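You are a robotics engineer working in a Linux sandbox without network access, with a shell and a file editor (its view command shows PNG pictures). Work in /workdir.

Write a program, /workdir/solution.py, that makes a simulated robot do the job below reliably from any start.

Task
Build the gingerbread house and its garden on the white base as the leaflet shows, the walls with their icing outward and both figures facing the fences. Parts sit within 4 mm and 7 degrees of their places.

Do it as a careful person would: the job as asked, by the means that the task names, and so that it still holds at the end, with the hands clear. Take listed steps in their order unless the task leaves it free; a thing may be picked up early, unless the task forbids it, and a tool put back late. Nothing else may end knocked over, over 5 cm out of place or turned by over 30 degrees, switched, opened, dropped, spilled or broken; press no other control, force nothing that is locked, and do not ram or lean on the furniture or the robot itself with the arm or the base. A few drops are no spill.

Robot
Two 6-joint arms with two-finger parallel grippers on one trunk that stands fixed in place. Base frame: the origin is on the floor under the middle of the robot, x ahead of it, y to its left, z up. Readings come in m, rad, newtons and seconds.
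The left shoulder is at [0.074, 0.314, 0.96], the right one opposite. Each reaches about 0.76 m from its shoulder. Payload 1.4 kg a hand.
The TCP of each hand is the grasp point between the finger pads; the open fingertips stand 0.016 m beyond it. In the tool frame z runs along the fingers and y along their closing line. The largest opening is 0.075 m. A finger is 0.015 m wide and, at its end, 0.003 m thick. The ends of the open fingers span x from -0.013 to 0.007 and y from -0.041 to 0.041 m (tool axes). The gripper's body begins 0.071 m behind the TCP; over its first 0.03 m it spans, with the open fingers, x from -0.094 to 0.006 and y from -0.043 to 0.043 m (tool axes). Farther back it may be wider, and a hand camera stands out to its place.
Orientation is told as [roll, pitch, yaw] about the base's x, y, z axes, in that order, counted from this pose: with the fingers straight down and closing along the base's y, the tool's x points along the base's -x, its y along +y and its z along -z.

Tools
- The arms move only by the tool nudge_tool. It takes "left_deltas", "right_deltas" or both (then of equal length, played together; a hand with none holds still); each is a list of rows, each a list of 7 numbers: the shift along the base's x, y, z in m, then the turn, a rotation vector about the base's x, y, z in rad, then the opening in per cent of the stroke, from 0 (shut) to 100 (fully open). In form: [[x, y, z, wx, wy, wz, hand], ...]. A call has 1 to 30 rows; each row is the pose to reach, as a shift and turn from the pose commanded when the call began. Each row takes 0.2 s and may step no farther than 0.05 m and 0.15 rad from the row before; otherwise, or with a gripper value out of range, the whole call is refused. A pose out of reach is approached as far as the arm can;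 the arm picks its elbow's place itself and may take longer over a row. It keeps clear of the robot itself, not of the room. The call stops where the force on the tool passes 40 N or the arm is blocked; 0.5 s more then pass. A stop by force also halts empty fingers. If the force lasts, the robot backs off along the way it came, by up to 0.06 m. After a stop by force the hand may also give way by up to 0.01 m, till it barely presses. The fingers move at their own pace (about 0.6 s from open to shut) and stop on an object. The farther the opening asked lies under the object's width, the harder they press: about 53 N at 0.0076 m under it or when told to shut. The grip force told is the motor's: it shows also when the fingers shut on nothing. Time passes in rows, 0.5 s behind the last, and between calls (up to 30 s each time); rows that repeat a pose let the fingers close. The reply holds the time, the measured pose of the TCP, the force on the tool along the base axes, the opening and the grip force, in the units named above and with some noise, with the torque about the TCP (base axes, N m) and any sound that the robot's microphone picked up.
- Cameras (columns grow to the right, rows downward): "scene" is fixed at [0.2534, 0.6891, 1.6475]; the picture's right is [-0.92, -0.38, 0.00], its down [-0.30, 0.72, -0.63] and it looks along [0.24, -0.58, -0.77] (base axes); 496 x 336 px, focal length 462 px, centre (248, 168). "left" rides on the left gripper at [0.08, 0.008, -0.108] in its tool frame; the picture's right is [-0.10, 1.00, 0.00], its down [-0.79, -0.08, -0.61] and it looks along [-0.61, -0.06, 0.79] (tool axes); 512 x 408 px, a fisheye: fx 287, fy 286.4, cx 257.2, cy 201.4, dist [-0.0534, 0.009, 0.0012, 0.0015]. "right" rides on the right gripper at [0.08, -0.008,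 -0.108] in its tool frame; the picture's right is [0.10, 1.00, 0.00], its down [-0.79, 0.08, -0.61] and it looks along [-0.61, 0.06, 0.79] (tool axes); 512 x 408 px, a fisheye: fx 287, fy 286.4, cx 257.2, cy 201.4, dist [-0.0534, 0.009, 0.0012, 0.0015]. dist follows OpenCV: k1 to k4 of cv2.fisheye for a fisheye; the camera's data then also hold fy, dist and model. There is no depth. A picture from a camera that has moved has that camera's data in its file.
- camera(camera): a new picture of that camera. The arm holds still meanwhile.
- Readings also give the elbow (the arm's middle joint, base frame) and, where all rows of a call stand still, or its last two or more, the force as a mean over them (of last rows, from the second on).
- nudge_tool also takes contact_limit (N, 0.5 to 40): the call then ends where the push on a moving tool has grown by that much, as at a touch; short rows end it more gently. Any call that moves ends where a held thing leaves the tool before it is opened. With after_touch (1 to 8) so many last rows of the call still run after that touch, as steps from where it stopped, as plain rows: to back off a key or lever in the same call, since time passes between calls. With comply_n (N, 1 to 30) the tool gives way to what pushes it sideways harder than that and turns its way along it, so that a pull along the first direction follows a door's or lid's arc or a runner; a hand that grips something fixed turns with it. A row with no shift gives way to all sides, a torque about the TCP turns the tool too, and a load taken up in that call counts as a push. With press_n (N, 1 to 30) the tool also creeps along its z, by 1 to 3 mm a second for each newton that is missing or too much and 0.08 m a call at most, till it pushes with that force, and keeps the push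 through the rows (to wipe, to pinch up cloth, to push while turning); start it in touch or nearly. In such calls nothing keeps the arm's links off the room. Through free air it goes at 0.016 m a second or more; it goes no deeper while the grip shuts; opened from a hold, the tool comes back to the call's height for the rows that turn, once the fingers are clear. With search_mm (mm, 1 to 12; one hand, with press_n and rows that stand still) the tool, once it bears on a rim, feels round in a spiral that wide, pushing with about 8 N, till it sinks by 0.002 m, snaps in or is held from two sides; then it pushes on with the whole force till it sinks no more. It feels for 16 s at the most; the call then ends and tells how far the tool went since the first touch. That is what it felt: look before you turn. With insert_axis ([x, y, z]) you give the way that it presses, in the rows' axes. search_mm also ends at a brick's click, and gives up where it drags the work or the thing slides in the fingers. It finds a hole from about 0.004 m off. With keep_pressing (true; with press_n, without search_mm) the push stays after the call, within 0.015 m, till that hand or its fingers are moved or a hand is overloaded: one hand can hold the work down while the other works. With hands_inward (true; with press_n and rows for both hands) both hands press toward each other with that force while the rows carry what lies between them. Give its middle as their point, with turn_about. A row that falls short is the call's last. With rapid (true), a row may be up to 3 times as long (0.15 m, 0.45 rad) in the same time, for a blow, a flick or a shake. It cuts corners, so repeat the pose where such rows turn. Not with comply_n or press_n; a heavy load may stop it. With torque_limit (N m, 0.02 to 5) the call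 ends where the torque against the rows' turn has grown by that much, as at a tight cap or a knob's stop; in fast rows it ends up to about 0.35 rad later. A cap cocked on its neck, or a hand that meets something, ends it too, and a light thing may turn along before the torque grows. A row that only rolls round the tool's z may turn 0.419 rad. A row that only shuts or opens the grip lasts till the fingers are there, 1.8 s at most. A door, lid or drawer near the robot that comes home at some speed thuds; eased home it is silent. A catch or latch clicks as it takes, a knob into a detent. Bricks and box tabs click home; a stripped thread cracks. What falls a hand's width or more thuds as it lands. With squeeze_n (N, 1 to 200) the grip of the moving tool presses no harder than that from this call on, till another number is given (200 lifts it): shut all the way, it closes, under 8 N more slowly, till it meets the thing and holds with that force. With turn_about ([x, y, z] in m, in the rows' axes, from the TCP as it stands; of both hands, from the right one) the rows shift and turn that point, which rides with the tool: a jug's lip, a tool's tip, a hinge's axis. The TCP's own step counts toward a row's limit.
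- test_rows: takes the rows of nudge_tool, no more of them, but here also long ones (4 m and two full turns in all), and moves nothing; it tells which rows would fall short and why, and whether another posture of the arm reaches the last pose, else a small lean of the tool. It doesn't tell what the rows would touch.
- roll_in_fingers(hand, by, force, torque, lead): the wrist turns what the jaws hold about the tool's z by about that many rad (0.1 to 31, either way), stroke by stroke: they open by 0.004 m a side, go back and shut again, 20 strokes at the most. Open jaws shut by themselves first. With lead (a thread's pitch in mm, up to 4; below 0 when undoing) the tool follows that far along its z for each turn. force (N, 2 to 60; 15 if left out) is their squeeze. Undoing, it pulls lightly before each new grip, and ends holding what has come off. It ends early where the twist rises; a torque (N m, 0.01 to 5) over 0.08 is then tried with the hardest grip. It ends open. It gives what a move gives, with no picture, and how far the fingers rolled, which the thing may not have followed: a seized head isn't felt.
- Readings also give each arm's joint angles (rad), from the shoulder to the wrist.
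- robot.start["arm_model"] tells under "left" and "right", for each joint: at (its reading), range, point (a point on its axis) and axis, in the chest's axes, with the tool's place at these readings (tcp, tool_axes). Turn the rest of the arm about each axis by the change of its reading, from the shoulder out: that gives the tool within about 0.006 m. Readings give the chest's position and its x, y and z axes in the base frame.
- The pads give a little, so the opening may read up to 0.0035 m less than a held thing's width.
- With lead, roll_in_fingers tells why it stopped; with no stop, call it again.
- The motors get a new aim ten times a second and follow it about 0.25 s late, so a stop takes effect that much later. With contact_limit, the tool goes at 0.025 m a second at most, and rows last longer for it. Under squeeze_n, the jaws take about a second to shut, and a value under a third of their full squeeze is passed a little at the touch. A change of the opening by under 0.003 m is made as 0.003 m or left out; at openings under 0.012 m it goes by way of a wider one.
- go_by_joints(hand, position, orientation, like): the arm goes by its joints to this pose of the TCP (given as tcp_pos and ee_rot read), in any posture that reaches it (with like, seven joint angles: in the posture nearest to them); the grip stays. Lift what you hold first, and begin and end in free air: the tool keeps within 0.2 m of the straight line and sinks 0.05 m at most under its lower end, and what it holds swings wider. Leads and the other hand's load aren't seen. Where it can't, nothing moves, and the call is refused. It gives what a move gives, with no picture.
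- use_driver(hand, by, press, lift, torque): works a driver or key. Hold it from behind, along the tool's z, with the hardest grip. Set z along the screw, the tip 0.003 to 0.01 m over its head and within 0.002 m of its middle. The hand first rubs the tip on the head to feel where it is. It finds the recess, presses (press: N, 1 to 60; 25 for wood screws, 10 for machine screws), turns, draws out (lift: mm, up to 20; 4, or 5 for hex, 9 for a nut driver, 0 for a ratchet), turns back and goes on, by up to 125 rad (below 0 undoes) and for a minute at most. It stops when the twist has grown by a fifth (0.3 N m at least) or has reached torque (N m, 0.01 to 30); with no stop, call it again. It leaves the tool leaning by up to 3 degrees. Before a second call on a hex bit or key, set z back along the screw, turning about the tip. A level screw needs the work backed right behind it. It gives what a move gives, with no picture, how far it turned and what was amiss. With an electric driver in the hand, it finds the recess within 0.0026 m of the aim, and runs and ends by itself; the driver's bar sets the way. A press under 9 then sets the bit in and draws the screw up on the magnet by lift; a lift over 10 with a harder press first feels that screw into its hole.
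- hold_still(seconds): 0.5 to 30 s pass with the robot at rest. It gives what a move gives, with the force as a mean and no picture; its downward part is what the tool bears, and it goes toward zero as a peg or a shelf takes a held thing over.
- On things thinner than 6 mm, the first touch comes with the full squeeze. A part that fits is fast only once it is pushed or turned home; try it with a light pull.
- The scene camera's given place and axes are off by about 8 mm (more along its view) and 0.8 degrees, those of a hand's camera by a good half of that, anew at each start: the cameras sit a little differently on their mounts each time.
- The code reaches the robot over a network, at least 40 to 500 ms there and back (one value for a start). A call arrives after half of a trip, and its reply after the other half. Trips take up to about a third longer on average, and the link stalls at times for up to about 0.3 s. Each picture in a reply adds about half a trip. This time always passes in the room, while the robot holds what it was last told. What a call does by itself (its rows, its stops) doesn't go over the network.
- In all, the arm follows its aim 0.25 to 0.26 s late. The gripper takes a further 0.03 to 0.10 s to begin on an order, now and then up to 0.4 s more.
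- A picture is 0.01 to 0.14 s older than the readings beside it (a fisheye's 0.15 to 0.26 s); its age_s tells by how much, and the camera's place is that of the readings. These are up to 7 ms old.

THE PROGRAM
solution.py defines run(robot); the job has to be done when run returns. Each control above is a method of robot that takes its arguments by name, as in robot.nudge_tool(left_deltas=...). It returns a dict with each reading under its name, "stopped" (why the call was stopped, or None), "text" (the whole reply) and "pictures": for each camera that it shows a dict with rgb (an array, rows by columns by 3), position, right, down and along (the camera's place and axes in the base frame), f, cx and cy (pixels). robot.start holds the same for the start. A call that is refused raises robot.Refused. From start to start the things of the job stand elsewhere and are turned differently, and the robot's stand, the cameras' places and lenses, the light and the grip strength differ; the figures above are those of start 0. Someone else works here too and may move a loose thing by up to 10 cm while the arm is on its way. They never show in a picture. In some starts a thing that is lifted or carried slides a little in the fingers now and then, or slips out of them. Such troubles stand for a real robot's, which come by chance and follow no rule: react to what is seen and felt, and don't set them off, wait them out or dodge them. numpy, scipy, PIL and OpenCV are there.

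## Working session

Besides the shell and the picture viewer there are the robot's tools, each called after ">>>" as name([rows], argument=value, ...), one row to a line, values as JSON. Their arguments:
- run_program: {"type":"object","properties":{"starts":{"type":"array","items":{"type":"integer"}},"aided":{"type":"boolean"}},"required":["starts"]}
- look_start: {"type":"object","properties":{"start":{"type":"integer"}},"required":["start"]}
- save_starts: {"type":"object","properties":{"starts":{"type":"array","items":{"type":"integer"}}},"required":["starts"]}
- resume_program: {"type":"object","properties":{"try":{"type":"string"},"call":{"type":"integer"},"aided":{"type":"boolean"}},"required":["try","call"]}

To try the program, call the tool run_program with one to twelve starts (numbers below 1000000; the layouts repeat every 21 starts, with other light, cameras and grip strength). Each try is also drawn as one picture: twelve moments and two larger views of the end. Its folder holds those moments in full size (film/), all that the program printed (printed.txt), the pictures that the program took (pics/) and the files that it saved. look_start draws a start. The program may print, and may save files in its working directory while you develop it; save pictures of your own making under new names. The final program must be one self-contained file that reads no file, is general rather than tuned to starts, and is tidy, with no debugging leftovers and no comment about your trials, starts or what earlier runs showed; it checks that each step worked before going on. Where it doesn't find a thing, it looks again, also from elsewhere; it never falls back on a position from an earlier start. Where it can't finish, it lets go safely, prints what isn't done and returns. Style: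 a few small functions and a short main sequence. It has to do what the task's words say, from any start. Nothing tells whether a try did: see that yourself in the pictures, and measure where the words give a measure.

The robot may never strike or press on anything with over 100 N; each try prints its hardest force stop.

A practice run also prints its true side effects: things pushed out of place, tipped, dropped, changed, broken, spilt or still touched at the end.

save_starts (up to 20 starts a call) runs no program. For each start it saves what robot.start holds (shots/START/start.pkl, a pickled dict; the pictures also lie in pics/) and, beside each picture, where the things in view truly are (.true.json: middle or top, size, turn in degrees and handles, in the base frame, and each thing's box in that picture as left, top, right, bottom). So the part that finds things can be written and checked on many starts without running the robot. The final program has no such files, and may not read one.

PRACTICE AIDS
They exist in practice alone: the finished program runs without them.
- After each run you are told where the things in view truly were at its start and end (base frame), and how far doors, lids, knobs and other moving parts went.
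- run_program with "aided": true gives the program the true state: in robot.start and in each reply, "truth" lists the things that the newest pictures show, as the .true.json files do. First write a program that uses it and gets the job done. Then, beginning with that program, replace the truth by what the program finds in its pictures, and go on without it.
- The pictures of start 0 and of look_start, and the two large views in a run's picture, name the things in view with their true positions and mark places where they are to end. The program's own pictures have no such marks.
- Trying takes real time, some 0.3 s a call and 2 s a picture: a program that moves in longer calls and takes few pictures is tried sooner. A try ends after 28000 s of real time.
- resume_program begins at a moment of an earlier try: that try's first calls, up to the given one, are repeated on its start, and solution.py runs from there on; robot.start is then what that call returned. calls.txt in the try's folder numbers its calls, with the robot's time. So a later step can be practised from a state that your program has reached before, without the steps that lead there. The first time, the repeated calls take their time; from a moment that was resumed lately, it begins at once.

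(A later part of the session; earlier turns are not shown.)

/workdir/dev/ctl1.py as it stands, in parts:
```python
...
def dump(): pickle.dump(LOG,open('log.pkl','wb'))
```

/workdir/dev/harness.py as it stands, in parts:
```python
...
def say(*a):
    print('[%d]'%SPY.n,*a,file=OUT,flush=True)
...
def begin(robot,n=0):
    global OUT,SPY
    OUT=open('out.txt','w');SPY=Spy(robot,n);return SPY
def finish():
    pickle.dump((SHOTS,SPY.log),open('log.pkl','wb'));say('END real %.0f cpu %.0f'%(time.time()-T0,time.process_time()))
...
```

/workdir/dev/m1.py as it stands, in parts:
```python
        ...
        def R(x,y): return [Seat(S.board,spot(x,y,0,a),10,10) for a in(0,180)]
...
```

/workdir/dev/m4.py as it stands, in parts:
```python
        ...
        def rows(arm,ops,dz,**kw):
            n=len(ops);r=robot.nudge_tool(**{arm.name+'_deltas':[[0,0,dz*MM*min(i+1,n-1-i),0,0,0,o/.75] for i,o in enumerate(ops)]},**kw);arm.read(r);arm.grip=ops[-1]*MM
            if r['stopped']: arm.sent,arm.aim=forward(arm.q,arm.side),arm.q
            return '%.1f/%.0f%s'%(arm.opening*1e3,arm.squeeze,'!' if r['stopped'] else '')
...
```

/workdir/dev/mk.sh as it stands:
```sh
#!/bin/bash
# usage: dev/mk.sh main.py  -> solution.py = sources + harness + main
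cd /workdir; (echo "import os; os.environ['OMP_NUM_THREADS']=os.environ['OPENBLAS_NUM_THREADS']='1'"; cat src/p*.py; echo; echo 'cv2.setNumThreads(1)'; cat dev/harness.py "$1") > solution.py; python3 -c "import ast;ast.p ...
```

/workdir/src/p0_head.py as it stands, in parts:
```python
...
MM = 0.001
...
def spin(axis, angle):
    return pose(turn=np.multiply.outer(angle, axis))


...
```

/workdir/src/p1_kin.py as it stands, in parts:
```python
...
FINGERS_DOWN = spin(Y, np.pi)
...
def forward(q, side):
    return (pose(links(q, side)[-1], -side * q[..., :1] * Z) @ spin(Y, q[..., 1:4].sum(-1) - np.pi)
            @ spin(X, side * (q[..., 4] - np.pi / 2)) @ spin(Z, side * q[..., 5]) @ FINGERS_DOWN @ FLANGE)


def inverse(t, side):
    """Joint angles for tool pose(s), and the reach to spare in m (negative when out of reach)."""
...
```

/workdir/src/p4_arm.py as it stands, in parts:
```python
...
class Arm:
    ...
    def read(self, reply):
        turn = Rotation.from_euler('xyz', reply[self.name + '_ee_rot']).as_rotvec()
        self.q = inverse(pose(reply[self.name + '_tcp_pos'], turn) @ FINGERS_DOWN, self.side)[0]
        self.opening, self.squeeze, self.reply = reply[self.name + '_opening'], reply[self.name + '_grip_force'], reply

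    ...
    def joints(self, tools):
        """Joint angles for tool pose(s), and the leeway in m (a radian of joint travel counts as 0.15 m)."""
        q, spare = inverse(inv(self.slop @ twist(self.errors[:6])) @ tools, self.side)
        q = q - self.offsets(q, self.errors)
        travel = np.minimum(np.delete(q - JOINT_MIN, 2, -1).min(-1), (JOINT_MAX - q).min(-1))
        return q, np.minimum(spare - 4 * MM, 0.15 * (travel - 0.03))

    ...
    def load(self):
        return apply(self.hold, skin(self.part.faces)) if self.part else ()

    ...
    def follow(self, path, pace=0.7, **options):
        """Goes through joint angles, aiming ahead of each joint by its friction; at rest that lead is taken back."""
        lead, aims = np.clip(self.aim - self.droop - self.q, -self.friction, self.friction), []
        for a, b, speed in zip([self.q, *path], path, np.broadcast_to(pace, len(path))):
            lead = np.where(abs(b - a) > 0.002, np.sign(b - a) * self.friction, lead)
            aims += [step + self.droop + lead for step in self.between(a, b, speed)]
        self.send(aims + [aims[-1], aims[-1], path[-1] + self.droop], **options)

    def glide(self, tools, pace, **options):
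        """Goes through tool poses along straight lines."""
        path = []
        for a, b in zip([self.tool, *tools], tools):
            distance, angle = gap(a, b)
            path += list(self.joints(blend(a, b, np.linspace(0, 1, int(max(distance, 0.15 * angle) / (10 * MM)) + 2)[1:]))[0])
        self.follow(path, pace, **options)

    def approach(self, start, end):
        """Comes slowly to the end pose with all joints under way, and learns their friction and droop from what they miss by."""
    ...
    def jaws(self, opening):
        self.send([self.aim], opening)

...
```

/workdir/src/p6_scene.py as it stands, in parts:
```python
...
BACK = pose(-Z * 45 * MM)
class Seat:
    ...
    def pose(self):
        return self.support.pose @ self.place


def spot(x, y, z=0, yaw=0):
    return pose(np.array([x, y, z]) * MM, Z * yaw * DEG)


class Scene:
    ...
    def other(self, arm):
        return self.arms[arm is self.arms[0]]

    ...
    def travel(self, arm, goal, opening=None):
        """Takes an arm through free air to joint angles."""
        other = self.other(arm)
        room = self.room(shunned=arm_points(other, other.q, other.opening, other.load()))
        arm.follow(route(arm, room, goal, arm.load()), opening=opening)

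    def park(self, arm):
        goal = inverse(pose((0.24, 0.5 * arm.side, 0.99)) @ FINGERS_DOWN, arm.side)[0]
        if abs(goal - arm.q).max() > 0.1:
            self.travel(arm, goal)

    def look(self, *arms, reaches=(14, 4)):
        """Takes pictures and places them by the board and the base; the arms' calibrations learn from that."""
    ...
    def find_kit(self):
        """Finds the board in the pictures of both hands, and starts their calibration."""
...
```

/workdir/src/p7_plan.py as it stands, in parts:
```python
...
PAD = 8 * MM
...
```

>>> run_program(starts=[11,14,3], aided=true)

```text
start 11: the program ran to its end; ended at 529 s after 235 calls; force stops 0; side effects: ginger figure0 is still touched; picture: runs/028_start11/film.png
truly, at the start (base frame, m): gingerbread gable middle [0.535, 0.245, 0.807], turned -90.0 degrees; gingerbread wall middle [0.425, 0.245, 0.784], turned -90.0 degrees; gingerbread roof panel middle [0.437, -0.248, 0.764], turned 0.0 degrees; gingerbread figure middle [0.31, 0.287, 0.787], turned -90.0 degrees; wafer fence middle [0.28, 0.055, 0.772], turned -90.0 degrees; gingerbread gable middle [0.48, 0.245, 0.807], turned -90.0 degrees; gingerbread wall middle [0.37, 0.245, 0.784], turned -90.0 degrees; gingerbread roof panel middle [0.567, -0.23, 0.764], turned -71.0 degrees; gingerbread figure middle [0.31, 0.203, 0.787], turned -90.0 degrees; wafer fence middle [0.28, -0.055, 0.772], turned -90.0 degrees; chocolate chimney middle [0.344, -0.194, 0.772], turned 81.0 degrees; forked tree half middle [0.28, -0.165, 0.792], turned -90.0 degrees; pointed tree half middle [0.28, -0.268, 0.799], turned -90.0 degrees; peppermint stick middle [0.35, -0.285, 0.787], turned -90.0 degrees; pastry board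 middle [0.42, 0.0, 0.754], turned -90.0 degrees; grooved house base middle [0.46, 0.0, 0.763], turned -90.0 degrees
truly, at the end (base frame, m): gingerbread gable middle [0.519, 0.245, 0.804], turned -90.0 degrees; gingerbread wall middle [0.494, 0.045, 0.792], turned 180.0 degrees; gingerbread roof panel middle [0.437, -0.248, 0.764], turned 0.0 degrees; gingerbread figure middle [0.461, 0.113, 0.807], turned -90.0 degrees; wafer fence middle [0.28, 0.055, 0.772], turned -90.0 degrees; gingerbread gable middle [0.545, 0.0, 0.815], turned 90.0 degrees; gingerbread wall middle [0.496, -0.045, 0.792], turned 0.0 degrees; gingerbread roof panel middle [0.567, -0.23, 0.764], turned -71.0 degrees; gingerbread figure middle [0.311, 0.203, 0.787], turned -91.0 degrees; wafer fence middle [0.28, -0.055, 0.772], turned -90.0 degrees; chocolate chimney middle [0.344, -0.194, 0.772], turned 81.0 degrees; forked tree half middle [0.5, -0.115, 0.8], turned -91.0 degrees; pastry board middle [0.42, 0.0, 0.754], turned -90.0 degrees; grooved house base middle [0.46, 0.0, 0.763], turned -90.0 degrees; gingerbread house leaflet middle [0.777, 0.021, 0.873], turned -93.0 degrees

start 14: the program ran to its end; ended at 635 s after 295 calls; force stops 0; side effects: ginger figure0 on the floor; ginger stick on the floor; ginger stick broken; ginger fence0 is still touched; picture: runs/028_start14/film.png
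truly, at the start (base frame, m): gingerbread gable middle [0.585, 0.245, 0.807], turned -90.0 degrees; gingerbread wall middle [0.475, 0.245, 0.784], turned -90.0 degrees; gingerbread roof panel middle [0.487, -0.248, 0.764], turned 0.0 degrees; gingerbread figure middle [0.36, 0.287, 0.787], turned -90.0 degrees; wafer fence middle [0.33, 0.055, 0.772], turned -90.0 degrees; gingerbread gable middle [0.53, 0.245, 0.807], turned -90.0 degrees; gingerbread wall middle [0.42, 0.245, 0.784], turned -90.0 degrees; gingerbread roof panel middle [0.615, -0.237, 0.764], turned 2.0 degrees; gingerbread figure middle [0.36, 0.203, 0.787], turned -90.0 degrees; wafer fence middle [0.33, -0.055, 0.772], turned -90.0 degrees; chocolate chimney middle [0.367, -0.185, 0.772], turned -74.0 degrees; forked tree half middle [0.33, -0.165, 0.792], turned -90.0 degrees; pointed tree half middle [0.33, -0.268, 0.799], turned -90.0 degrees; peppermint stick middle [0.4, -0.285, 0.787], turned -90.0 degrees; pastry board middle [0.47, 0.0, 0.754], turned -90.0 degrees; grooved house base middle [0.51, 0.0, 0.763], turned -90.0 degrees
truly, at the end (base frame, m): gingerbread gable middle [0.57, 0.245, 0.805], turned -90.0 degrees; gingerbread wall middle [0.543, 0.044, 0.792], turned 180.0 degrees; gingerbread roof panel middle [0.487, -0.248, 0.764], turned 0.0 degrees; wafer fence middle [0.42, 0.053, 0.792], turned -91.0 degrees; gingerbread gable middle [0.595, 0.0, 0.815], turned 90.0 degrees; gingerbread wall middle [0.412, 0.245, 0.783], turned -90.0 degrees; gingerbread roof panel middle [0.615, -0.237, 0.764], turned 2.0 degrees; gingerbread figure middle [0.493, 0.089, 0.777], turned -178.0 degrees; wafer fence middle [0.33, -0.055, 0.772], turned -90.0 degrees; chocolate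 chimney middle [0.367, -0.186, 0.772], turned -74.0 degrees; forked tree half middle [0.33, -0.165, 0.792], turned -89.0 degrees; pointed tree half middle [0.55, -0.114, 0.807], turned 0.0 degrees; peppermint stick middle [0.379, -0.39, 0.005], turned -136.0 degrees; pastry board middle [0.47, 0.0, 0.754], turned -90.0 degrees; grooved house base middle [0.51, 0.0, 0.763], turned -90.0 degrees; gingerbread house leaflet middle [0.853, 0.039, 0.873], turned -107.0 degrees

start 3: the program ran to its end; ended at 660 s after 258 calls; force stops 0; side effects: ginger gable1 on the floor; ginger figure0 is still touched; picture: runs/028_start3/film.png
truly, at the start (base frame, m): gingerbread gable middle [0.635, 0.195, 0.807], turned -90.0 degrees; gingerbread wall middle [0.525, 0.195, 0.784], turned -90.0 degrees; gingerbread roof panel middle [0.537, -0.298, 0.764], turned 0.0 degrees; gingerbread figure middle [0.41, 0.237, 0.787], turned -90.0 degrees; wafer fence middle [0.38, 0.005, 0.772], turned -90.0 degrees; gingerbread gable middle [0.58, 0.195, 0.807], turned -90.0 degrees; gingerbread wall middle [0.47, 0.195, 0.784], turned -90.0 degrees; gingerbread roof panel middle [0.647, -0.298, 0.764], turned 0.0 degrees; gingerbread figure middle [0.41, 0.153, 0.787], turned -90.0 degrees; wafer fence middle [0.38, -0.105, 0.772], turned -90.0 degrees; chocolate chimney middle [0.416, -0.354, 0.772], turned -84.0 degrees; forked tree half middle [0.38, -0.215, 0.792], turned -90.0 degrees; pointed tree half middle [0.38, -0.318, 0.799], turned -90.0 degrees; peppermint stick middle [0.45, -0.335, 0.787], turned -90.0 degrees; pastry board middle [0.52, -0.05, 0.754], turned -90.0 degrees; grooved house base middle [0.56, -0.05, 0.763], turned -90.0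 degrees
truly, at the end (base frame, m): gingerbread gable middle [0.548, -0.05, 0.815], turned -90.0 degrees; gingerbread wall middle [0.598, -0.006, 0.792], turned 180.0 degrees; gingerbread roof panel middle [0.537, -0.298, 0.764], turned 0.0 degrees; gingerbread figure middle [0.413, 0.237, 0.819], turned -90.0 degrees; wafer fence middle [0.38, 0.005, 0.772], turned -90.0 degrees; gingerbread gable middle [-0.231, -1.256, 0.003], turned 122.0 degrees; gingerbread wall middle [0.472, 0.195, 0.784], turned -90.0 degrees; gingerbread roof panel middle [0.647, -0.298, 0.764], turned 0.0 degrees; gingerbread figure middle [0.512, -0.071, 0.777], turned 174.0 degrees; wafer fence middle [0.38, -0.105, 0.772], turned -90.0 degrees; chocolate chimney middle [0.416, -0.354, 0.772], turned -84.0 degrees; forked tree half middle [0.6, -0.164, 0.8], turned -90.0 degrees; pointed tree half middle [0.38, -0.318, 0.799], turned -90.0 degrees; peppermint stick middle [0.45, -0.335, 0.787], turned -90.0 degrees; pastry board middle [0.52, -0.05, 0.754], turned -90.0 degrees; grooved house base middle [0.56, -0.05, 0.763], turned -90.0 degrees
```

```bash
cd /workdir; for s in 11 14 3; do echo == $s; grep -E "TROUBLE|STOPPED|END|Error|placed|lean " runs/028_start$s/out.txt | cut -c1-150; done
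```

```text
== 11
[26] gable [ 0.  0. 80.] l c3.6 tilt 29 camup lean 0/0 open 27/27 to [84.  0.]
[56]   placed 0.56 [ 0.8  0.2 -3.5] [0.5 0.3 0.3] | est-true [ 1.8  1.4 -3.5] yaw 1.0 tilt 1/0
[56] gable [ 0.  0. 80.] l c3.0 tilt 20 camdn lean 0/0 open 27/27 to [-14.   0.]
[82] TROUBLE the gable is not between the fingers
[82] wall [ 0.  0. 52.] l c3.1 tilt 29 camdn lean 0/0 open 27/27 to [ 35. -44.]
[125]   placed 0.69 [ 1.1 -0.3 -0.8] [ 0.2 -1.3  0.1] | est-true [ 1.9  1.5 -0.8] yaw 0.8 tilt 1/0
[125] wall [ 0.  0. 52.] l c3.0 tilt 20 camdn lean 0/0 open 27/27 to [35. 44.]
[163]   placed 0.51 [-0.6 -0.6 -0.4] [-0.3  0.1  0.1] | est-true [ 2.   0.8 -0.4] yaw 0.7 tilt 0/0
[163] forked tree [ 0. 12. 54.] r c3.0 tilt  9 camdn lean 0/0 open 27/27 to [  40. -114.]
[195]   placed 0.64 [-0.1 -0.   0.7] [0.7 0.4 0.1] | est-true [3.6 0.9 0.7] yaw 1.7 tilt 1/0
[195] TROUBLE no arm can bring the pointed tree to its place
[195] figure [ 0.  0. 45.] l c3.1 tilt 24 camdn lean 0/0 open 27/27 to [ -45. -114.]
[219] TROUBLE the figure is not between the fingers
[219] figure [ 0.  0. 45.] l c3.0 tilt  4 camdn lean 0/0 open 27/27 to [  0. 112.]
[235] STOPPED stopped in row 8 (left hand): the held thing left the tool; the commanded pose is now the measured one
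[235] TROUBLE the left arm was stopped: stopped in row 8 (left hand): the held thing left the tool; the commanded pose is now the measured one
[235] END real 1004 cpu 59
== 14
[27] gable [ 0.  0. 80.] l c4.9 tilt 29 camup lean -3/6 open 26/28 to [84.  0.]
[53]   placed 0.71 [ 0.9  1.  -3.5] [ 0.4 -1.  -0.2] | est-true [ 9.5  1.7 -3.5] yaw 0.4 tilt 1/0
[53] gable [ 0.  0. 80.] l c3.9 tilt 29 camdn lean -3/0 open 26/27 to [-14.   0.]
[79] TROUBLE the gable is not between the fingers
[79] wall [ 0.  0. 52.] l c3.2 tilt 39 camdn lean 0/0 open 27/27 to [ 35. -44.]
[102] TROUBLE the wall is not between the fingers
[102] wall [ 0.  0. 52.] l c3.1 tilt 29 camdn lean 0/0 open 27/27 to [35. 44.]
[136]   placed 0.64 [ 0.4 -0.7 -0.5] [ 0.2 -0.9  0.1] | est-true [ 9.8  1.2 -0.5] yaw 0.6 tilt 1/0
[136] forked tree [  0. -12.  54.] r c3.0 tilt  0 camdn lean 0/0 open 27/27 to [  40. -114.]
[160] TROUBLE the forked tree is not between the fingers
[160] pointed tree [ 0. 15. 52.] r c3.0 tilt 20 camdn lean 0/0 open 27/27 to [  40. -114.]
[200]   placed 0.68 [ 0.  -0.3 -0.2] [-0.5  0.2  0. ] | est-true [10.2  0.6 -0.2] yaw 0.4 tilt 0/0
[200] figure [ 0.  0. 45.] r c3.1 tilt 29 camdn lean 0/0 open 27/27 to [ -45. -114.]
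[225] TROUBLE the figure is not between the fingers
[225] figure [ 0.  0. 45.] l c3.0 tilt  4 camdn lean 0/0 open 27/27 to [  0. 112.]
[249] TROUBLE the figure is not between the fingers
[249] stick [ 0.  0. 52.] r c3.1 tilt 29 camdn lean 0/0 open 32/32 to [-85. 120.]
[273] TROUBLE the stick is not between the fingers
[273] fence [ 0.  0. 28.] l c3.4 tilt  0 camdn lean 0/0 open 27/27 to [-90.  52.]
[295] STOPPED stopped in row 1 (left hand): the held thing left the tool; the commanded pose is now the measured one
[295] TROUBLE the left arm was stopped: stopped in row 1 (left hand): the held thing left the tool; the commanded pose is now the measured one
[295] END real 1117 cpu 60
== 3
[27] gable [  0. -30.  70.] l c8.3 tilt 20 camdn lean -12/12 open 31/39 to [-14.   0.]
[58]   placed 0.82 [ 0.5 -0.4 -3.6] [-0.2 -0.9  0.2] | est-true [ 2.   4.9 -3.6] yaw 0.6 tilt 1/0
[58] gable [ 0.  0. 94.] r c5.5 tilt 70 camdn lean 0/9 open 27/29 to [84.  0.]
[82] TROUBLE the gable is not between the fingers
[82] gable [ 0.  0. 80.] l c9.5 tilt 39 camdn lean -12/-12 open 31/30 to [-14.   0.]
[122]   placed 0.83 [ 0.3  0.2 -1.6] [-0.5 -3.6 -0.4] | est-true [ 1.8  5.5 -1.8] yaw 0.1 tilt 4/4
[122] wall [ 0.  0. 52.] l c3.0 tilt  9 camdn lean 0/0 open 27/27 to [-90. 245.]
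[146] TROUBLE the wall is not between the fingers
[146] wall [ 0.  0. 52.] l c9.2 tilt 29 camdn lean -6/-18 open 26/29 to [35. 44.]
[184]   placed 0.51 [-0.1  1.   0.1] [-0.8  0.6 -0.3] | est-true [0.7 5.1 0.1] yaw 0.2 tilt 1/0
[184] forked tree [  0. -12.  54.] r c3.8 tilt 29 camdn lean 0/-6 open 27/27 to [  40. -114.]
[218]   placed 0.76 [-0.4 -0.1  0.2] [ 0.   0.4 -0. ] | est-true [2.9 4.3 0.2] yaw 0.6 tilt 0/0
[218] TROUBLE no arm can bring the pointed tree to its place
[218] figure [ 0.  0. 45.] r c3.1 tilt 29 camdn lean 0/0 open 27/27 to [ -45. -114.]
[244] TROUBLE the figure is not between the fingers
[244] figure [ 0.  0. 45.] l c3.1 tilt 24 camup lean 0/0 open 27/27 to [  0. 112.]
[258] STOPPED stopped in row 5 (left hand): the held thing left the tool; the commanded pose is now the measured one
[258] TROUBLE the left arm was stopped: stopped in row 5 (left hand): the held thing left the tool; the commanded pose is now the measured one
[258] END real 1164 cpu 71
```

```bash
cd /workdir && for s in 11 14 3; do echo == $s; grep -E "pinch|lean |lifted|TROUBLE" runs/028_start$s/out.txt | sed -E 's/^\[[0-9]+\] +//; s/ \[.*cam/ /; s/ open.*//; s/pinch //; s/ mm /\//; s/ N *//; s/ > />/; s/TROUBLE.*/TR/' | tr '\n' ' ' | sed -E 's/ (gable|wall|forked|pointed|figure|stick|fence)/\n\1/g'; echo; done
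```

```text
== 11
gable up lean 0/0 20.0>6.8/3.2 24.7>7.5/0.0 20.5>4.7/32.9 lifted 4.7/32.8
gable dn lean 0/0 19.8>7.0/0.1 25.0>6.0/0.7 20.0>6.0/0.0 16.1>6.0/0.2 25.2>6.2/0.0 18.2>6.5/0.0 21.3>6.8/0.1 15.6>7.5/0.0 25.5>7.0/0.1 TR
wall dn lean 0/0 20.0>6.8/3.7 lifted 6.8/3.3
wall dn lean 0/0 19.8>7.3/0.1 25.5>7.0/0.9 20.0>6.8/3.4 lifted 6.8/3.8
forked tree dn lean 0/0 20.0>6.8/4.0 lifted 6.8/3.7 TR
figure dn lean 0/0 19.8>7.3/0.0 25.5>6.8/0.0 20.8>7.5/0.1 15.6>7.3/0.1 24.2>6.5/0.0 18.5>6.8/0.1 21.6>7.3/0.0 15.3>7.0/0.0 25.0>6.0/0.3 TR
figure dn lean 0/0 20.0>6.8/4.3 lifted 7.0/4.9 TR 
== 14
gable up lean -3/6 19.8>6.7/5.2 lifted 6.7/4.6
gable dn lean -3/0 19.8>7.0/0.1 25.3>6.4/0.1 20.2>6.7/0.1 15.7>7.4/0.0 24.3>6.7/0.0 17.6>7.4/0.0 21.4>6.7/0.1 15.7>7.4/0.0 25.3>6.4/0.0 TR
wall dn lean 0/0 20.5>6.7/0.1 24.6>7.4/0.1 20.5>6.7/0.1 15.7>7.4/0.0 24.6>7.0/0.1 17.9>6.1/0.7 21.1>6.1/0.2 15.0>6.1/0.0 25.3>6.4/0.0 TR
wall dn lean 0/0 20.5>7.0/0.0 25.0>6.7/3.2 20.8>7.4/0.0 16.3>7.0/0.4 25.0>6.7/4.5 lifted 6.7/3.8
forked tree dn lean 0/0 19.5>7.0/0.0 25.0>6.4/0.1 20.2>6.7/0.1 15.7>7.0/0.1 25.3>6.4/0.1 18.2>6.7/0.0 21.8>7.4/0.0 15.4>6.7/0.0 25.6>7.0/0.1 TR
pointed tree dn lean 0/0 20.2>6.7/2.4 25.0>7.7/0.1 20.5>7.0/0.1 16.3>7.0/3.1 25.0>6.7/5.0 lifted 6.7/5.2
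figure dn lean 0/0 19.8>7.0/0.0 25.3>6.4/0.1 20.5>6.7/0.1 15.7>7.4/0.0 24.6>7.0/0.0 17.9>5.8/0.0 20.8>5.8/0.1 16.0>5.8/0.3 25.0>7.7/0.1 TR
figure dn lean 0/0 19.8>7.0/0.1 25.0>5.8/1.4 19.8>6.1/0.7 16.0>6.1/0.1 25.0>6.1/0.5 17.9>6.1/0.6 21.1>6.1/0.6 16.0>6.1/0.6 25.0>6.1/0.1 TR
stick dn lean 0/0 25.3>11.5/1.5 29.4>11.8/0.9 25.6>11.8/0.2 20.8>11.8/0.0 29.8>11.8/0.0 22.7>11.8/0.0 26.9>11.8/0.2 20.8>11.8/0.0 29.8>11.8/0.2 TR
fence dn lean 0/0 19.8>6.7/3.8 lifted 6.7/4.2 TR 
== 3
gable dn lean -12/12 19.8>6.5/5.2 lifted 6.5/5.1
gable dn lean 0/9 20.0>6.7/3.0 24.8>7.5/0.1 20.5>7.0/0.6 16.0>6.7/3.2 24.8>7.5/0.1 17.5>7.0/0.1 21.0>6.0/0.7 16.0>6.0/1.1 25.0>6.0/0.3 TR
gable dn lean -12/-12 19.5>7.3/0.5 25.3>7.0/1.0 21.0>6.7/4.7 lifted 6.7/5.2
wall dn lean 0/0 19.8>6.7/0.1 24.8>7.5/0.1 20.5>7.0/0.1 16.0>6.0/0.4 25.0>6.0/1.0 18.0>5.7/0.7 20.8>5.7/0.1 15.8>7.5/0.1 25.5>7.3/0.1 TR
wall dn lean -6/-18 20.3>6.7/3.2 24.8>6.5/4.5 lifted 6.5/4.8
forked tree dn lean 0/-6 19.8>6.5/4.8 lifted 6.5/5.0 TR
figure dn lean 0/0 19.5>7.3/0.0 25.3>6.5/0.1 20.5>6.7/0.1 15.8>7.5/0.0 24.5>7.0/0.1 18.0>6.3/0.0 21.3>6.5/0.1 15.5>7.0/0.0 25.0>6.0/0.2 TR
figure up lean 0/0 19.5>7.3/0.1 25.3>7.0/3.1 20.0>7.0/4.6 TR 
```

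```bash
cd /workdir && sed -n 3,75p runs/028_start11/out.txt | grep -v -E "look|pinch" | cut -c1-140
```

```text
[26] CHECKPOINT calibrated real 109 cpu 10 clock 84
[26] gable [ 0.  0. 80.] l c3.6 tilt 29 camup lean 0/0 open 27/27 to [84.  0.]
[29]   rest 0.38 [0.3 0.  0. ] [0.  1.  0.1] | est-true [0.2 0.7 0. ] yaw 0.6 tilt 1/0
[31]   cage [-0.2  0.7 -3. ] [-0.5 -0.2  0. ] 
[32]   cage [-0.9 -0.   2.5] [ 0.3  0.1 -0.2] 
[33]   cage [ 0.2  0.1 -2. ] [-0.3  0.  -0.1] 
[40]   lifted 4.7 mm 32.8 N  
[45]   hold 0.49 32.5 N [-0.2  0.1 -0.9] [ 0.3  1.2 -0.8] | est-true [2.4 2.9 0.1] yaw 0.1 tilt 1/1
[46]   hover [ 0.2 -2.9 15.2] [-0.3 -0.2  0.1] 
[48]   hold 0.43 32.7 N [ 0.1  2.2 -1.8] [ 2.1  1.1 -1.3] | est-true [ 2.4  2.8 -0.8] yaw 0.2 tilt 1/1
[48]   seen [ 0.6 -1.4 14.2] [ 1.5 -0.2 -0.4] 
[49]   down [-0.5  1.6  7.5] [ 2.   0.2 -0.5] 
[51]   hold 0.42 32.6 N [ 0.9  3.3 -3. ] [ 3.   0.6 -1.4] | est-true [ 1.6  2.9 -0.3] yaw 0.1 tilt 3/1
[51]   seen [0.5 0.7 6.8] [ 2.6 -0.3 -0.5] 
[52]   home [1.4 3.  0. ] [ 2.8 -0.4 -0.8] 
[56]   placed 0.56 [ 0.8  0.2 -3.5] [0.5 0.3 0.3] | est-true [ 1.8  1.4 -3.5] yaw 1.0 tilt 1/0
[56] CHECKPOINT put real 224 cpu 17 clock 146
[56] gable [ 0.  0. 80.] l c3.0 tilt 20 camdn lean 0/0 open 27/27 to [-14.   0.]
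[60]   rest 0.42 [ 1.3  0.5 -0.2] [-0.1  0.2 -0.5] | est-true [ 0.4  1.8 -0.2] yaw 0.0 tilt 0/0
[62]   cage [-2.5  2.2 -3.6] [-0.4 -0.2  0.3] 
[63]   cage [-0.5  1.2  1.9] [-0.1 -0.2 -0.2] 
[64]   cage [ 0.1  1.4 -2.5] [-0.2  0.1  0.1] 
[82] TROUBLE the gable is not between the fingers
[82] wall [ 0.  0. 52.] l c3.1 tilt 29 camdn lean 0/0 open 27/27 to [ 35. -44.]
[84]   rest 0.69 [ 0.3 -0.2 -0.1] [ 0.1 -1.   0.1] | est-true [-1.  -0.6 -0.1] yaw 0.6 tilt 1/0
[86]   cage [ 0.  -1.6  0.8] [ 0.1  0.1 -0.1] 
[89]   lifted 6.8 mm 3.3 N  
[93]   hold 0.55 4.0 N [ 1.1 -1.2  1.3] [-0.9 -0.2 -0.6] | est-true [ 3.4  0.2 -0.2] yaw 0.0 tilt 1/0
[95]   way [0.5 0.6 2.1] [0.  0.1 0.1] 
[97]   hover [ 1.8 -0.6 20.3] [-0.  -0.1 -0.2] 
[99]   hold 0.70 3.6 N [ 1.5 -0.6  1.9] [-0.7 -0.4 -0.4] | est-true [3.1 0.8 0.4] yaw 0.5 tilt 0/1
[99]   seen [ 1.3  1.5 20.4] [ 0.1 -0.4 -0.1] 
[101]   way [ 0.7 -0.5 -1.4] [ 0.1 -0.  -0.2] 
[103]   hover [ 0.5 -0.6 18.8] [0. 0. 0.] 
[105]   hold 0.60 3.8 N [ 1.7 -0.1  1.5] [ 0.3 -0.7 -0.2] | est-true [ 3.4  1.5 -0.2] yaw 0.6 tilt 1/0
[105]   seen [-0.4  2.1 17.8] [ 1.1 -0.4 -0.1] 
[107]   way [ 2.4  4.3 -3. ] [ 0.7 -0.1  0.1] 
[109]   hover [-2.5 -0.7 21.2] [-0.   0.3 -0. ] 
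[111]   hold 0.76 3.7 N [ 1.1 -1.   2.6] [-0.7 -0.4 -0.5] | est-true [3.4 1.4 1. ] yaw 0.4 tilt 1/1
[111]   seen [-3.4 -1.4 22. ] [-1.3  0.4 -0.4] 
[113]   way [-0.6  0.7 -2.4] [ 0.1 -0.1 -0.2] 
[115]   hover [-1.3 -2.1 22.6] [-0.5  0.3  0.2] 
```

```bash
cd /workdir && cat > tmp/g.py <<'EOF'
import pickle,sys
for run in sys.argv[1:]:
    SH,LOG=pickle.load(open('/workdir/runs/'+run+'/log.pkl','rb'));t=0;prev={};k=0
    for n,kw,r in LOG:
        a='left' if 'left_deltas' in kw else 'right';rows=kw[a+'_deltas'];o=rows[-1][6]*.75
        if len(rows)==1 and abs(o-6.6)<.01:
            k+=1
            if k<4: print('%s %.1f>%.1f/%.1f %.2fs%s F%.1f'%(a[0],prev[a]*1e3,r[a+'_opening']*1e3,r[a+'_grip_force'],r['clock']-t,'!' if r['stopped'] else '',r[a+'_wrist_force'][0]),end=' | ')
        elif len(rows)>1:
            if k: print()
            k=0
        t=r['clock'];prev[a]=r[a+'_opening']
    print('--')
EOF
python3 tmp/g.py 028_start11 028_start14 028_start3; python3 - <<'EOF'
import pickle
SH,LOG=pickle.load(open('/workdir/runs/028_start11/log.pkl','rb'))
for n,kw,r in LOG:
    if n in(66,): print(kw,r['text'])
EOF
```

```text
l 20.0>6.8/3.2 1.00s F-0.8 | l 24.7>7.5/0.0 1.00s F-0.5 | l 20.5>4.7/32.9 1.60s F-0.3 | 
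l 19.8>7.0/0.1 1.70s F1.8 | l 25.0>6.0/0.7 1.00s F1.7 | l 20.0>6.0/0.0 1.00s F2.4 | 
l 20.0>6.8/3.7 1.00s F-0.7 | 
l 19.8>7.3/0.1 1.00s F-1.0 | l 25.5>7.0/0.9 0.80s F-1.8 | l 20.0>6.8/3.4 1.00s F-0.2 | 
r 20.0>6.8/4.0 1.00s F-1.0 | 
l 19.8>7.3/0.0 1.80s F-1.1 | l 25.5>6.8/0.0 1.00s F-0.5 | l 20.8>7.5/0.1 1.00s F-1.0 | 
l 20.0>6.8/4.3 1.00s F-0.8 | 
--
l 19.8>6.7/5.2 1.20s F0.8 | 
l 19.8>7.0/0.1 1.90s F-2.5 | l 25.3>6.4/0.1 1.20s F-0.8 | l 20.2>6.7/0.1 1.20s F2.8 | 
l 20.5>6.7/0.1 1.90s F0.7 | l 24.6>7.4/0.1 1.20s F-0.3 | l 20.5>6.7/0.1 1.20s F-1.1 | 
l 20.5>7.0/0.0 5.80s F-0.1 | l 25.0>6.7/3.2 1.10s F2.3 | l 20.8>7.4/0.0 1.20s F2.1 | 
r 19.5>7.0/0.0 1.90s F1.4 | r 25.0>6.4/0.1 1.20s F1.4 | r 20.2>6.7/0.1 1.60s F1.0 | 
r 20.2>6.7/2.4 1.10s F0.2 | r 25.0>7.7/0.1 1.10s F0.2 | r 20.5>7.0/0.1 1.10s F0.3 | 
r 19.8>7.0/0.0 1.90s F-0.2 | r 25.3>6.4/0.1 1.20s F-0.4 | r 20.5>6.7/0.1 1.10s F0.3 | 
l 19.8>7.0/0.1 1.50s F0.6 | l 25.0>5.8/1.4 1.40s F0.0 | l 19.8>6.1/0.7 1.10s F0.4 | 
l 19.8>6.7/3.8 1.10s F-0.6 | 
--
l 19.8>6.5/5.2 1.30s F-0.8 | 
r 20.0>6.7/3.0 1.30s F-1.4 | r 24.8>7.5/0.1 1.40s F-0.3 | r 20.5>7.0/0.6 6.00s F0.1 | 
l 19.5>7.3/0.5 1.40s F-2.3 | l 25.3>7.0/1.0 1.40s F-3.3 | l 21.0>6.7/4.7 1.40s F-1.7 | 
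l 19.8>6.7/0.1 2.20s F0.5 | l 24.8>7.5/0.1 1.40s F-0.1 | l 20.5>7.0/0.1 1.30s F-0.3 | 
l 20.3>6.7/3.2 1.30s F-0.1 | l 24.8>6.5/4.5 1.30s F-2.6 | 
r 19.8>6.5/4.8 1.40s F1.2 | 
r 19.5>7.3/0.0 2.10s F-0.4 | r 25.3>6.5/0.1 1.40s F1.1 | r 20.5>6.7/0.1 1.40s F0.8 | 
l 19.5>7.3/0.1 1.40s F1.0 | l 25.3>7.0/3.1 1.40s F1.1 | l 20.0>7.0/4.6 1.40s F-0.5 | 
--
{'left_deltas': [[0.0, 0.0, 0.0, 0.0, 0.0, 0.0, 8.8]]} clock: 177.4
left_tcp_pos: [0.536, 0.2504, 0.842]
left_ee_rot: [-0.04, -0.375, -1.545]
left_wrist_force: [1.8, -0.7, -0.2]
left_mean force: [1.16, 0.03, 0.01]
left_torque: [-0.01, 0.06, -0.04]
left_opening: 0.007
left_grip_force: 0.1
left_joint angles: [0.061, 0.939, 0.0, 0.99, 1.222, 1.194, -1.492]
left_elbow: [0.292, 0.2858, 1.116]
right_tcp_pos: [0.2417, -0.5013, 0.9915]
right_ee_rot: [-0.012, -0.01, -0.003]
right_wrist_force: [0.1, 1.2, -0.1]
right_mean force: [-0.34, 0.45, -0.55]
right_torque: [0.0, -0.03, -0.01]
right_opening: 0.0749
right_grip_force: 0.1
right_joint angles: [-0.728, 0.101, 0.0, 1.672, 1.353, 1.573, -0.724]
right_elbow: [0.0949, -0.331, 1.2231]
left joints allow a turn about the tool's z of: [0.524, -1.222]
chest position: [0.0001, -0.0001, 0.9599]
chest axes: [[1.0, 0.0, 0.0], [0.0, 1.0, 0.0], [0.0, 0.0, 1.0]]
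```

View /workdir/runs/028_start14/film.png

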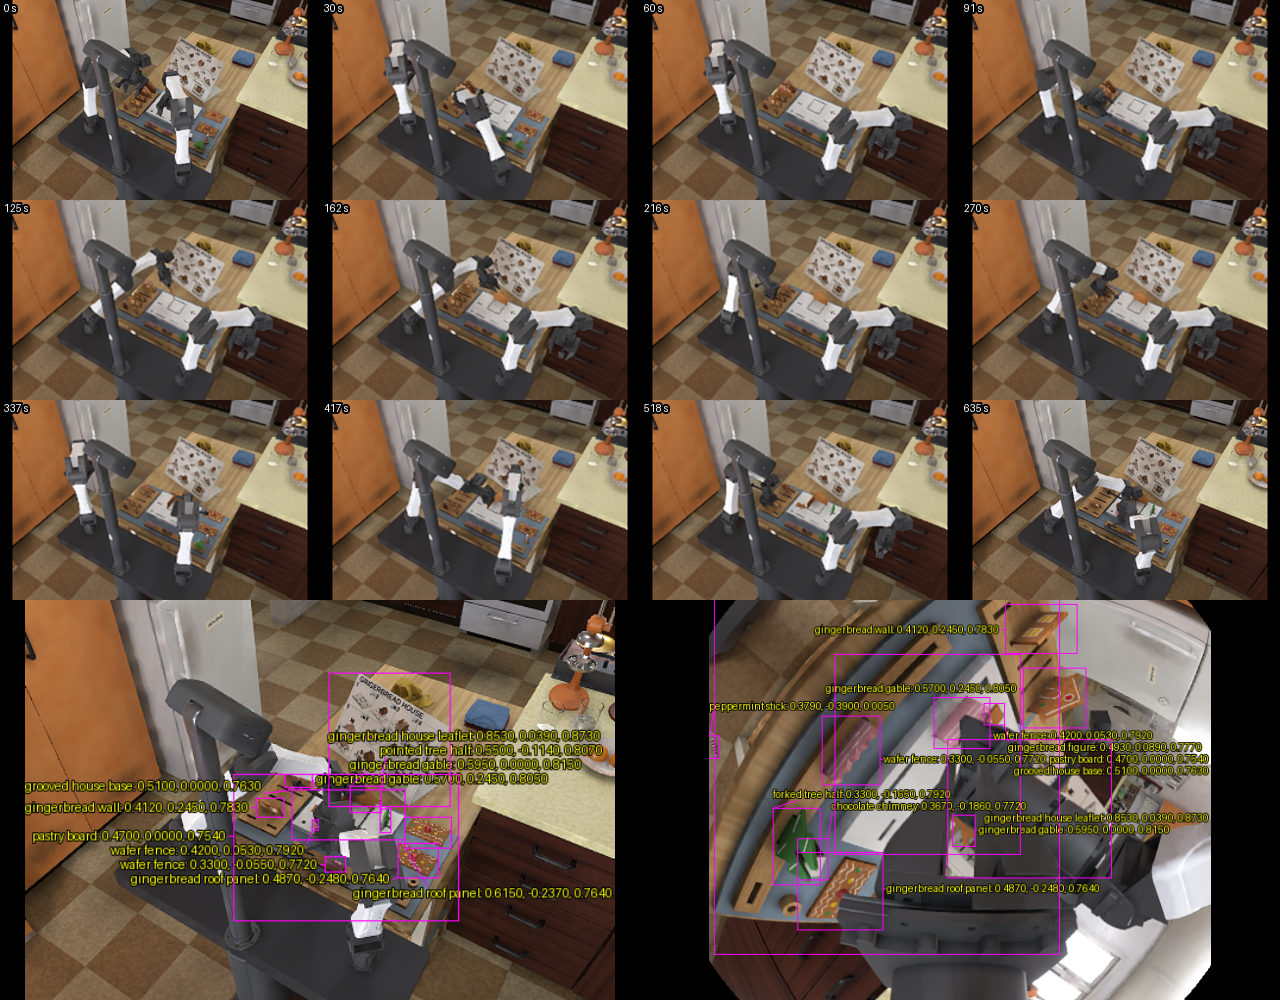

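```bash
cd /workdir && cat > dev/m4.py <<'EOF'
def run(robot):
    robot=begin(robot,0);RES=[]
    try:
        S=Scene(robot);st=int(os.getcwd().split('start')[1]);rng=np.random.default_rng(st);L,R=S.arms
        def go(arm,o):
            t=arm.reply['clock'];b=arm.opening;r=robot.nudge_tool(**{arm.name+'_deltas':[[0,0,0,0,0,0,o/.75]]});arm.read(r);arm.grip=o*MM
            if r['stopped']: arm.sent,arm.aim=forward(arm.q,arm.side),arm.q
            return (b*1e3,o,arm.opening*1e3,arm.squeeze,r['clock']-t,bool(r['stopped']))
        if st==32:
            for k in range(230):
                a=go(L,rng.uniform(10,32));RES.append((-1,0)+a+go(L,rng.uniform(4,7.5)))
            return
        for arm in S.arms: arm.follow([inverse(pose((0.24, 0.5 * arm.side, 0.99)) @ FINGERS_DOWN, arm.side)[0]])
        S.find_kit()
        for j,(i,arm,z) in enumerate(((2,L,48),(3,L,48),(1,L,80),(0,L,80),(4,L,45),(5,L,45),(8,R,36),(9,R,60))):
            p=S.parts[i];T=p.pose@spot(0,0,z)@FINGERS_DOWN@spin(Z,np.pi/2)@pose(-Z*PAD)
            if arm.joints(T)[1]<0.002: T=T@spin(Z,np.pi)
            S.park(S.other(arm));S.travel(arm,arm.joints(T@BACK)[0],0.03);S.look(arm,reaches=(30,10,4));arm.glide([T@BACK,T@pose(-Z*0.012)],0.3)
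            for k in range(40):
                if k%8==0: arm.jaws(0.028);arm.approach(T@pose(-Z*0.012),T@pose(Y*rng.uniform(-1.5,1.5)*MM))
                a=go(arm,rng.uniform(10,32));b=go(arm,6.6);RES.append((i,k)+a+b)
                if b[3]>12 or b[2]<6.4 and b[3]<2 or len(RES)>190: break
            arm.jaws(0.03);arm.glide([T@BACK],0.4)
            if len(RES)>190: break
    except Exception: say(traceback.format_exc())
    finally: pickle.dump(RES,open('R.pkl','wb'));finish()
EOF
dev/mk.sh dev/m4.py
```

```text
(no output)
```

>>> run_program(starts=[32,53,74])

```text
start 32: the program ran to its end; ended at 463 s after 460 calls; force stops 0; side effects: none; picture: runs/029_start32/film.png
truly, at the start (base frame, m): gingerbread gable middle [0.535, 0.245, 0.807], turned -90.0 degrees; gingerbread wall middle [0.425, 0.245, 0.784], turned -90.0 degrees; gingerbread roof panel middle [0.437, -0.248, 0.764], turned 0.0 degrees; gingerbread figure middle [0.31, 0.287, 0.787], turned -90.0 degrees; wafer fence middle [0.28, 0.055, 0.772], turned -90.0 degrees; gingerbread gable middle [0.48, 0.245, 0.807], turned -90.0 degrees; gingerbread wall middle [0.37, 0.245, 0.784], turned -90.0 degrees; gingerbread roof panel middle [0.567, -0.23, 0.764], turned -71.0 degrees; gingerbread figure middle [0.31, 0.203, 0.787], turned -90.0 degrees; wafer fence middle [0.28, -0.055, 0.772], turned -90.0 degrees; chocolate chimney middle [0.344, -0.194, 0.772], turned 81.0 degrees; forked tree half middle [0.28, -0.165, 0.792], turned -90.0 degrees; pointed tree half middle [0.28, -0.268, 0.799], turned -90.0 degrees; peppermint stick middle [0.35, -0.285, 0.787], turned -90.0 degrees; pastry board middle [0.42, 0.0, 0.754], turned -90.0 degrees; grooved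 house base middle [0.46, 0.0, 0.763], turned -90.0 degrees
truly, at the end (base frame, m): gingerbread gable middle [0.535, 0.245, 0.807], turned -90.0 degrees; gingerbread wall middle [0.425, 0.245, 0.784], turned -90.0 degrees; gingerbread roof panel middle [0.437, -0.248, 0.764], turned 0.0 degrees; gingerbread figure middle [0.31, 0.287, 0.787], turned -90.0 degrees; wafer fence middle [0.28, 0.055, 0.772], turned -90.0 degrees; gingerbread gable middle [0.48, 0.245, 0.807], turned -90.0 degrees; gingerbread wall middle [0.37, 0.245, 0.784], turned -90.0 degrees; gingerbread roof panel middle [0.567, -0.23, 0.764], turned -71.0 degrees; gingerbread figure middle [0.31, 0.203, 0.787], turned -90.0 degrees; wafer fence middle [0.28, -0.055, 0.772], turned -90.0 degrees; chocolate chimney middle [0.344, -0.194, 0.772], turned 81.0 degrees; forked tree half middle [0.28, -0.165, 0.792], turned -90.0 degrees; pointed tree half middle [0.28, -0.268, 0.799], turned -90.0 degrees; peppermint stick middle [0.35, -0.285, 0.787], turned -90.0 degrees; pastry board middle [0.42, 0.0, 0.754], turned -90.0 degrees; grooved house base middle [0.46, 0.0, 0.763], turned -90.0 degrees

start 53: the program ran to its end; ended at 399 s after 273 calls; force stops 0; side effects: none; picture: runs/029_start53/film.png
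truly, at the start (base frame, m): gingerbread gable middle [0.535, 0.245, 0.807], turned -90.0 degrees; gingerbread wall middle [0.425, 0.245, 0.784], turned -90.0 degrees; gingerbread roof panel middle [0.437, -0.248, 0.764], turned 0.0 degrees; gingerbread figure middle [0.31, 0.287, 0.787], turned -90.0 degrees; wafer fence middle [0.28, 0.055, 0.772], turned -90.0 degrees; gingerbread gable middle [0.48, 0.245, 0.807], turned -90.0 degrees; gingerbread wall middle [0.37, 0.245, 0.784], turned -90.0 degrees; gingerbread roof panel middle [0.567, -0.23, 0.764], turned -71.0 degrees; gingerbread figure middle [0.31, 0.203, 0.787], turned -90.0 degrees; wafer fence middle [0.28, -0.055, 0.772], turned -90.0 degrees; chocolate chimney middle [0.344, -0.194, 0.772], turned 81.0 degrees; forked tree half middle [0.28, -0.165, 0.792], turned -90.0 degrees; pointed tree half middle [0.28, -0.268, 0.799], turned -90.0 degrees; peppermint stick middle [0.35, -0.285, 0.787], turned -90.0 degrees; pastry board middle [0.42, 0.0, 0.754], turned -90.0 degrees; grooved house base middle [0.46, 0.0, 0.763], turned -90.0 degrees
truly, at the end (base frame, m): gingerbread gable middle [0.534, 0.245, 0.807], turned -90.0 degrees; gingerbread wall middle [0.425, 0.245, 0.784], turned -91.0 degrees; gingerbread roof panel middle [0.437, -0.248, 0.764], turned 0.0 degrees; gingerbread figure middle [0.309, 0.286, 0.787], turned -90.0 degrees; wafer fence middle [0.28, 0.055, 0.772], turned -90.0 degrees; gingerbread gable middle [0.481, 0.245, 0.807], turned -91.0 degrees; gingerbread wall middle [0.369, 0.244, 0.784], turned -90.0 degrees; gingerbread roof panel middle [0.567, -0.23, 0.764], turned -71.0 degrees; gingerbread figure middle [0.311, 0.202, 0.787], turned -91.0 degrees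; wafer fence middle [0.28, -0.055, 0.772], turned -90.0 degrees; chocolate chimney middle [0.344, -0.194, 0.772], turned 81.0 degrees; forked tree half middle [0.279, -0.165, 0.792], turned -90.0 degrees; pointed tree half middle [0.294, -0.269, 0.797], turned -90.0 degrees; peppermint stick middle [0.35, -0.285, 0.787], turned -90.0 degrees; grooved house base middle [0.46, 0.0, 0.763], turned -90.0 degrees; pastry board middle [0.42, 0.0, 0.754], turned -90.0 degrees

start 74: the program ran to its end; ended at 637 s after 401 calls; force stops 0; side effects: none; picture: runs/029_start74/film.png
truly, at the start (base frame, m): gingerbread gable middle [0.535, 0.245, 0.807], turned -90.0 degrees; gingerbread wall middle [0.425, 0.245, 0.784], turned -90.0 degrees; gingerbread roof panel middle [0.437, -0.248, 0.764], turned 0.0 degrees; gingerbread figure middle [0.31, 0.287, 0.787], turned -90.0 degrees; wafer fence middle [0.28, 0.055, 0.772], turned -90.0 degrees; gingerbread gable middle [0.48, 0.245, 0.807], turned -90.0 degrees; gingerbread wall middle [0.37, 0.245, 0.784], turned -90.0 degrees; gingerbread roof panel middle [0.567, -0.23, 0.764], turned -71.0 degrees; gingerbread figure middle [0.31, 0.203, 0.787], turned -90.0 degrees; wafer fence middle [0.28, -0.055, 0.772], turned -90.0 degrees; chocolate chimney middle [0.344, -0.194, 0.772], turned 81.0 degrees; forked tree half middle [0.28, -0.165, 0.792], turned -90.0 degrees; pointed tree half middle [0.28, -0.268, 0.799], turned -90.0 degrees; peppermint stick middle [0.35, -0.285, 0.787], turned -90.0 degrees; pastry board middle [0.42, 0.0, 0.754], turned -90.0 degrees; grooved house base middle [0.46, 0.0, 0.763], turned -90.0 degrees
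truly, at the end (base frame, m): gingerbread gable middle [0.536, 0.245, 0.807], turned -90.0 degrees; gingerbread wall middle [0.426, 0.245, 0.784], turned -90.0 degrees; gingerbread roof panel middle [0.437, -0.248, 0.764], turned 0.0 degrees; gingerbread figure middle [0.309, 0.287, 0.787], turned -90.0 degrees; wafer fence middle [0.28, 0.055, 0.772], turned -90.0 degrees; gingerbread gable middle [0.479, 0.244, 0.807], turned -90.0 degrees; gingerbread wall middle [0.369, 0.245, 0.784], turned -90.0 degrees; gingerbread roof panel middle [0.567, -0.23, 0.764], turned -71.0 degrees; gingerbread figure middle [0.309, 0.203, 0.787], turned -90.0 degrees; wafer fence middle [0.28, -0.055, 0.772], turned -90.0 degrees; chocolate chimney middle [0.344, -0.194, 0.772], turned 81.0 degrees; forked tree half middle [0.281, -0.165, 0.792], turned -90.0 degrees; pointed tree half middle [0.284, -0.268, 0.799], turned -90.0 degrees; peppermint stick middle [0.35, -0.285, 0.787], turned -90.0 degrees; grooved house base middle [0.46, 0.0, 0.763], turned -90.0 degrees; pastry board middle [0.42, 0.0, 0.754], turned -90.0 degrees
```

```bash
cd /workdir; tail -qn2 runs/029_*/out.txt; cat > tmp/g2.py <<'EOF'
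import pickle,numpy as np,cv2
A=[np.array(pickle.load(open('/workdir/runs/029_start%d/R.pkl'%s,'rb')),float) for s in (32,53,74)]
W=1400;im=np.full((900,W,3),255,np.uint8)
def plot(y0,x,y,c,xr,yr,t):
    for v in range(int(xr[0]),int(xr[1])+1): 
        X=int(30+(v-xr[0])/(xr[1]-xr[0])*(W-60));cv2.line(im,(X,y0),(X,y0+280),(230,230,230));cv2.putText(im,str(v),(X-5,y0+293),0,0.35,(0,0,0))
    for v in np.arange(yr[0],yr[1]+.01,(yr[1]-yr[0])/4):
        Y=int(y0+280-(v-yr[0])/(yr[1]-yr[0])*270);cv2.line(im,(30,Y),(W,Y),(230,230,230));cv2.putText(im,'%.1f'%v,(0,Y),0,0.35,(0,0,0))
    for a,b,k in zip(x,y,c): cv2.circle(im,(int(30+(a-xr[0])/(xr[1]-xr[0])*(W-60)),int(y0+280-(np.clip(b,*yr)-yr[0])/(yr[1]-yr[0])*270)),3,k,-1)
    cv2.putText(im,t,(40,y0+12),0,0.5,(0,0,0))
def col(a): 
    d=a[:,12]-np.median(a[:,12]);return [(0,0,255) if .2<x<2 else (0,160,0) if x>=2 else (255,0,0) for x in d]
a=A[0];plot(0,a[:,8]-a[:,9],a[:,10]-a[:,9],col(a),(2,28),(-2,2),'air: landing error vs travel (red: long call)')
plot(300,a[:,9]*4,a[:,12],col(a),(16,30),(0.6,2.6),'air: duration vs 4x asked')
b=np.vstack(A[1:]);plot(600,b[:,8]-b[:,9],b[:,11]+(7-b[:,10]).clip(-2,0)*3,col(A[1])+col(A[2]),(2,28),(-3,9),'contact: force vs travel')
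cv2.imwrite('/workdir/tmp/m.png',im)
for a in A[1:]:
    d=a[:,12]-np.median(a[:,12]);print(len(a))
    for r in a[(d>.2)&(d<2)|(a[:,11]>9)]: print(np.round(r[[0,1,3,8,10,11,12,13]],1))
EOF
python3 tmp/g2.py
```

```text
[460] END real 378 cpu 1
[228]   look [39 69] [193 246]  
[273] END real 484 cpu 10
[340]   look [47 75] [174 251]  
[401] END real 1101 cpu 10
96
[ 2.   8.  16.4 16.7  6.6  0.1  1.6  0. ]
[ 3.   6.  10.4 10.4  7.   1.2  1.3  0. ]
[ 3.  17.  11.  10.7  7.5  0.   1.3  0. ]
[ 3.  24.  12.  12.4  6.6  0.   1.9  0. ]
[ 1.   6.  26.3 26.5  7.   0.   1.7  0. ]
[ 0.   8.  16.6 16.5  6.6  0.1  1.9  0. ]
[ 4.   0.  13.4 13.8  7.   0.   1.3  0. ]
[ 5.   2.  29.6 29.8  7.5  0.   1.4  0. ]
[ 5.   7.  29.9 29.9  7.   4.5  1.3  0. ]
[ 5.   8.  10.3  9.9  7.1  0.   1.3  0. ]
[ 8.   0.  16.6 16.3  7.3  0.1  1.7  0. ]
[ 9.  16.  22.6 22.8  7.1  0.1  1.7  0. ]
153
[ 2.   5.  10.1 10.5  6.6  4.1  1.4  0. ]
[ 2.  13.  10.4 10.2  6.9  1.4  1.4  0. ]
[ 3.   0.  11.  11.4  6.9  0.1  1.8  0. ]
[ 1.   8.  31.  30.9  7.2  0.   1.8  0. ]
[ 1.   9.  10.4 10.2  6.6  0.2  1.4  0. ]
[ 0.   2.  17.6 17.7  6.9  0.   1.8  0. ]
[ 4.   3.  10.5  9.9  6.9  0.   1.4  0. ]
[ 4.  16.  25.3 24.9  6.9  0.2  1.8  0. ]
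[ 5.   0.  18.6 18.9  6.9  3.1  1.4  1. ]
[ 5.  16.  14.1 14.4  7.2  0.1  1.9  0. ]
[ 8.  30.  28.1 28.5  7.2  0.   1.8  0. ]
[ 9.  17.  10.1 10.2  6.6  4.   1.4  0. ]
[ 9.  22.  29.  28.5  6.6  0.   1.8  0. ]
```

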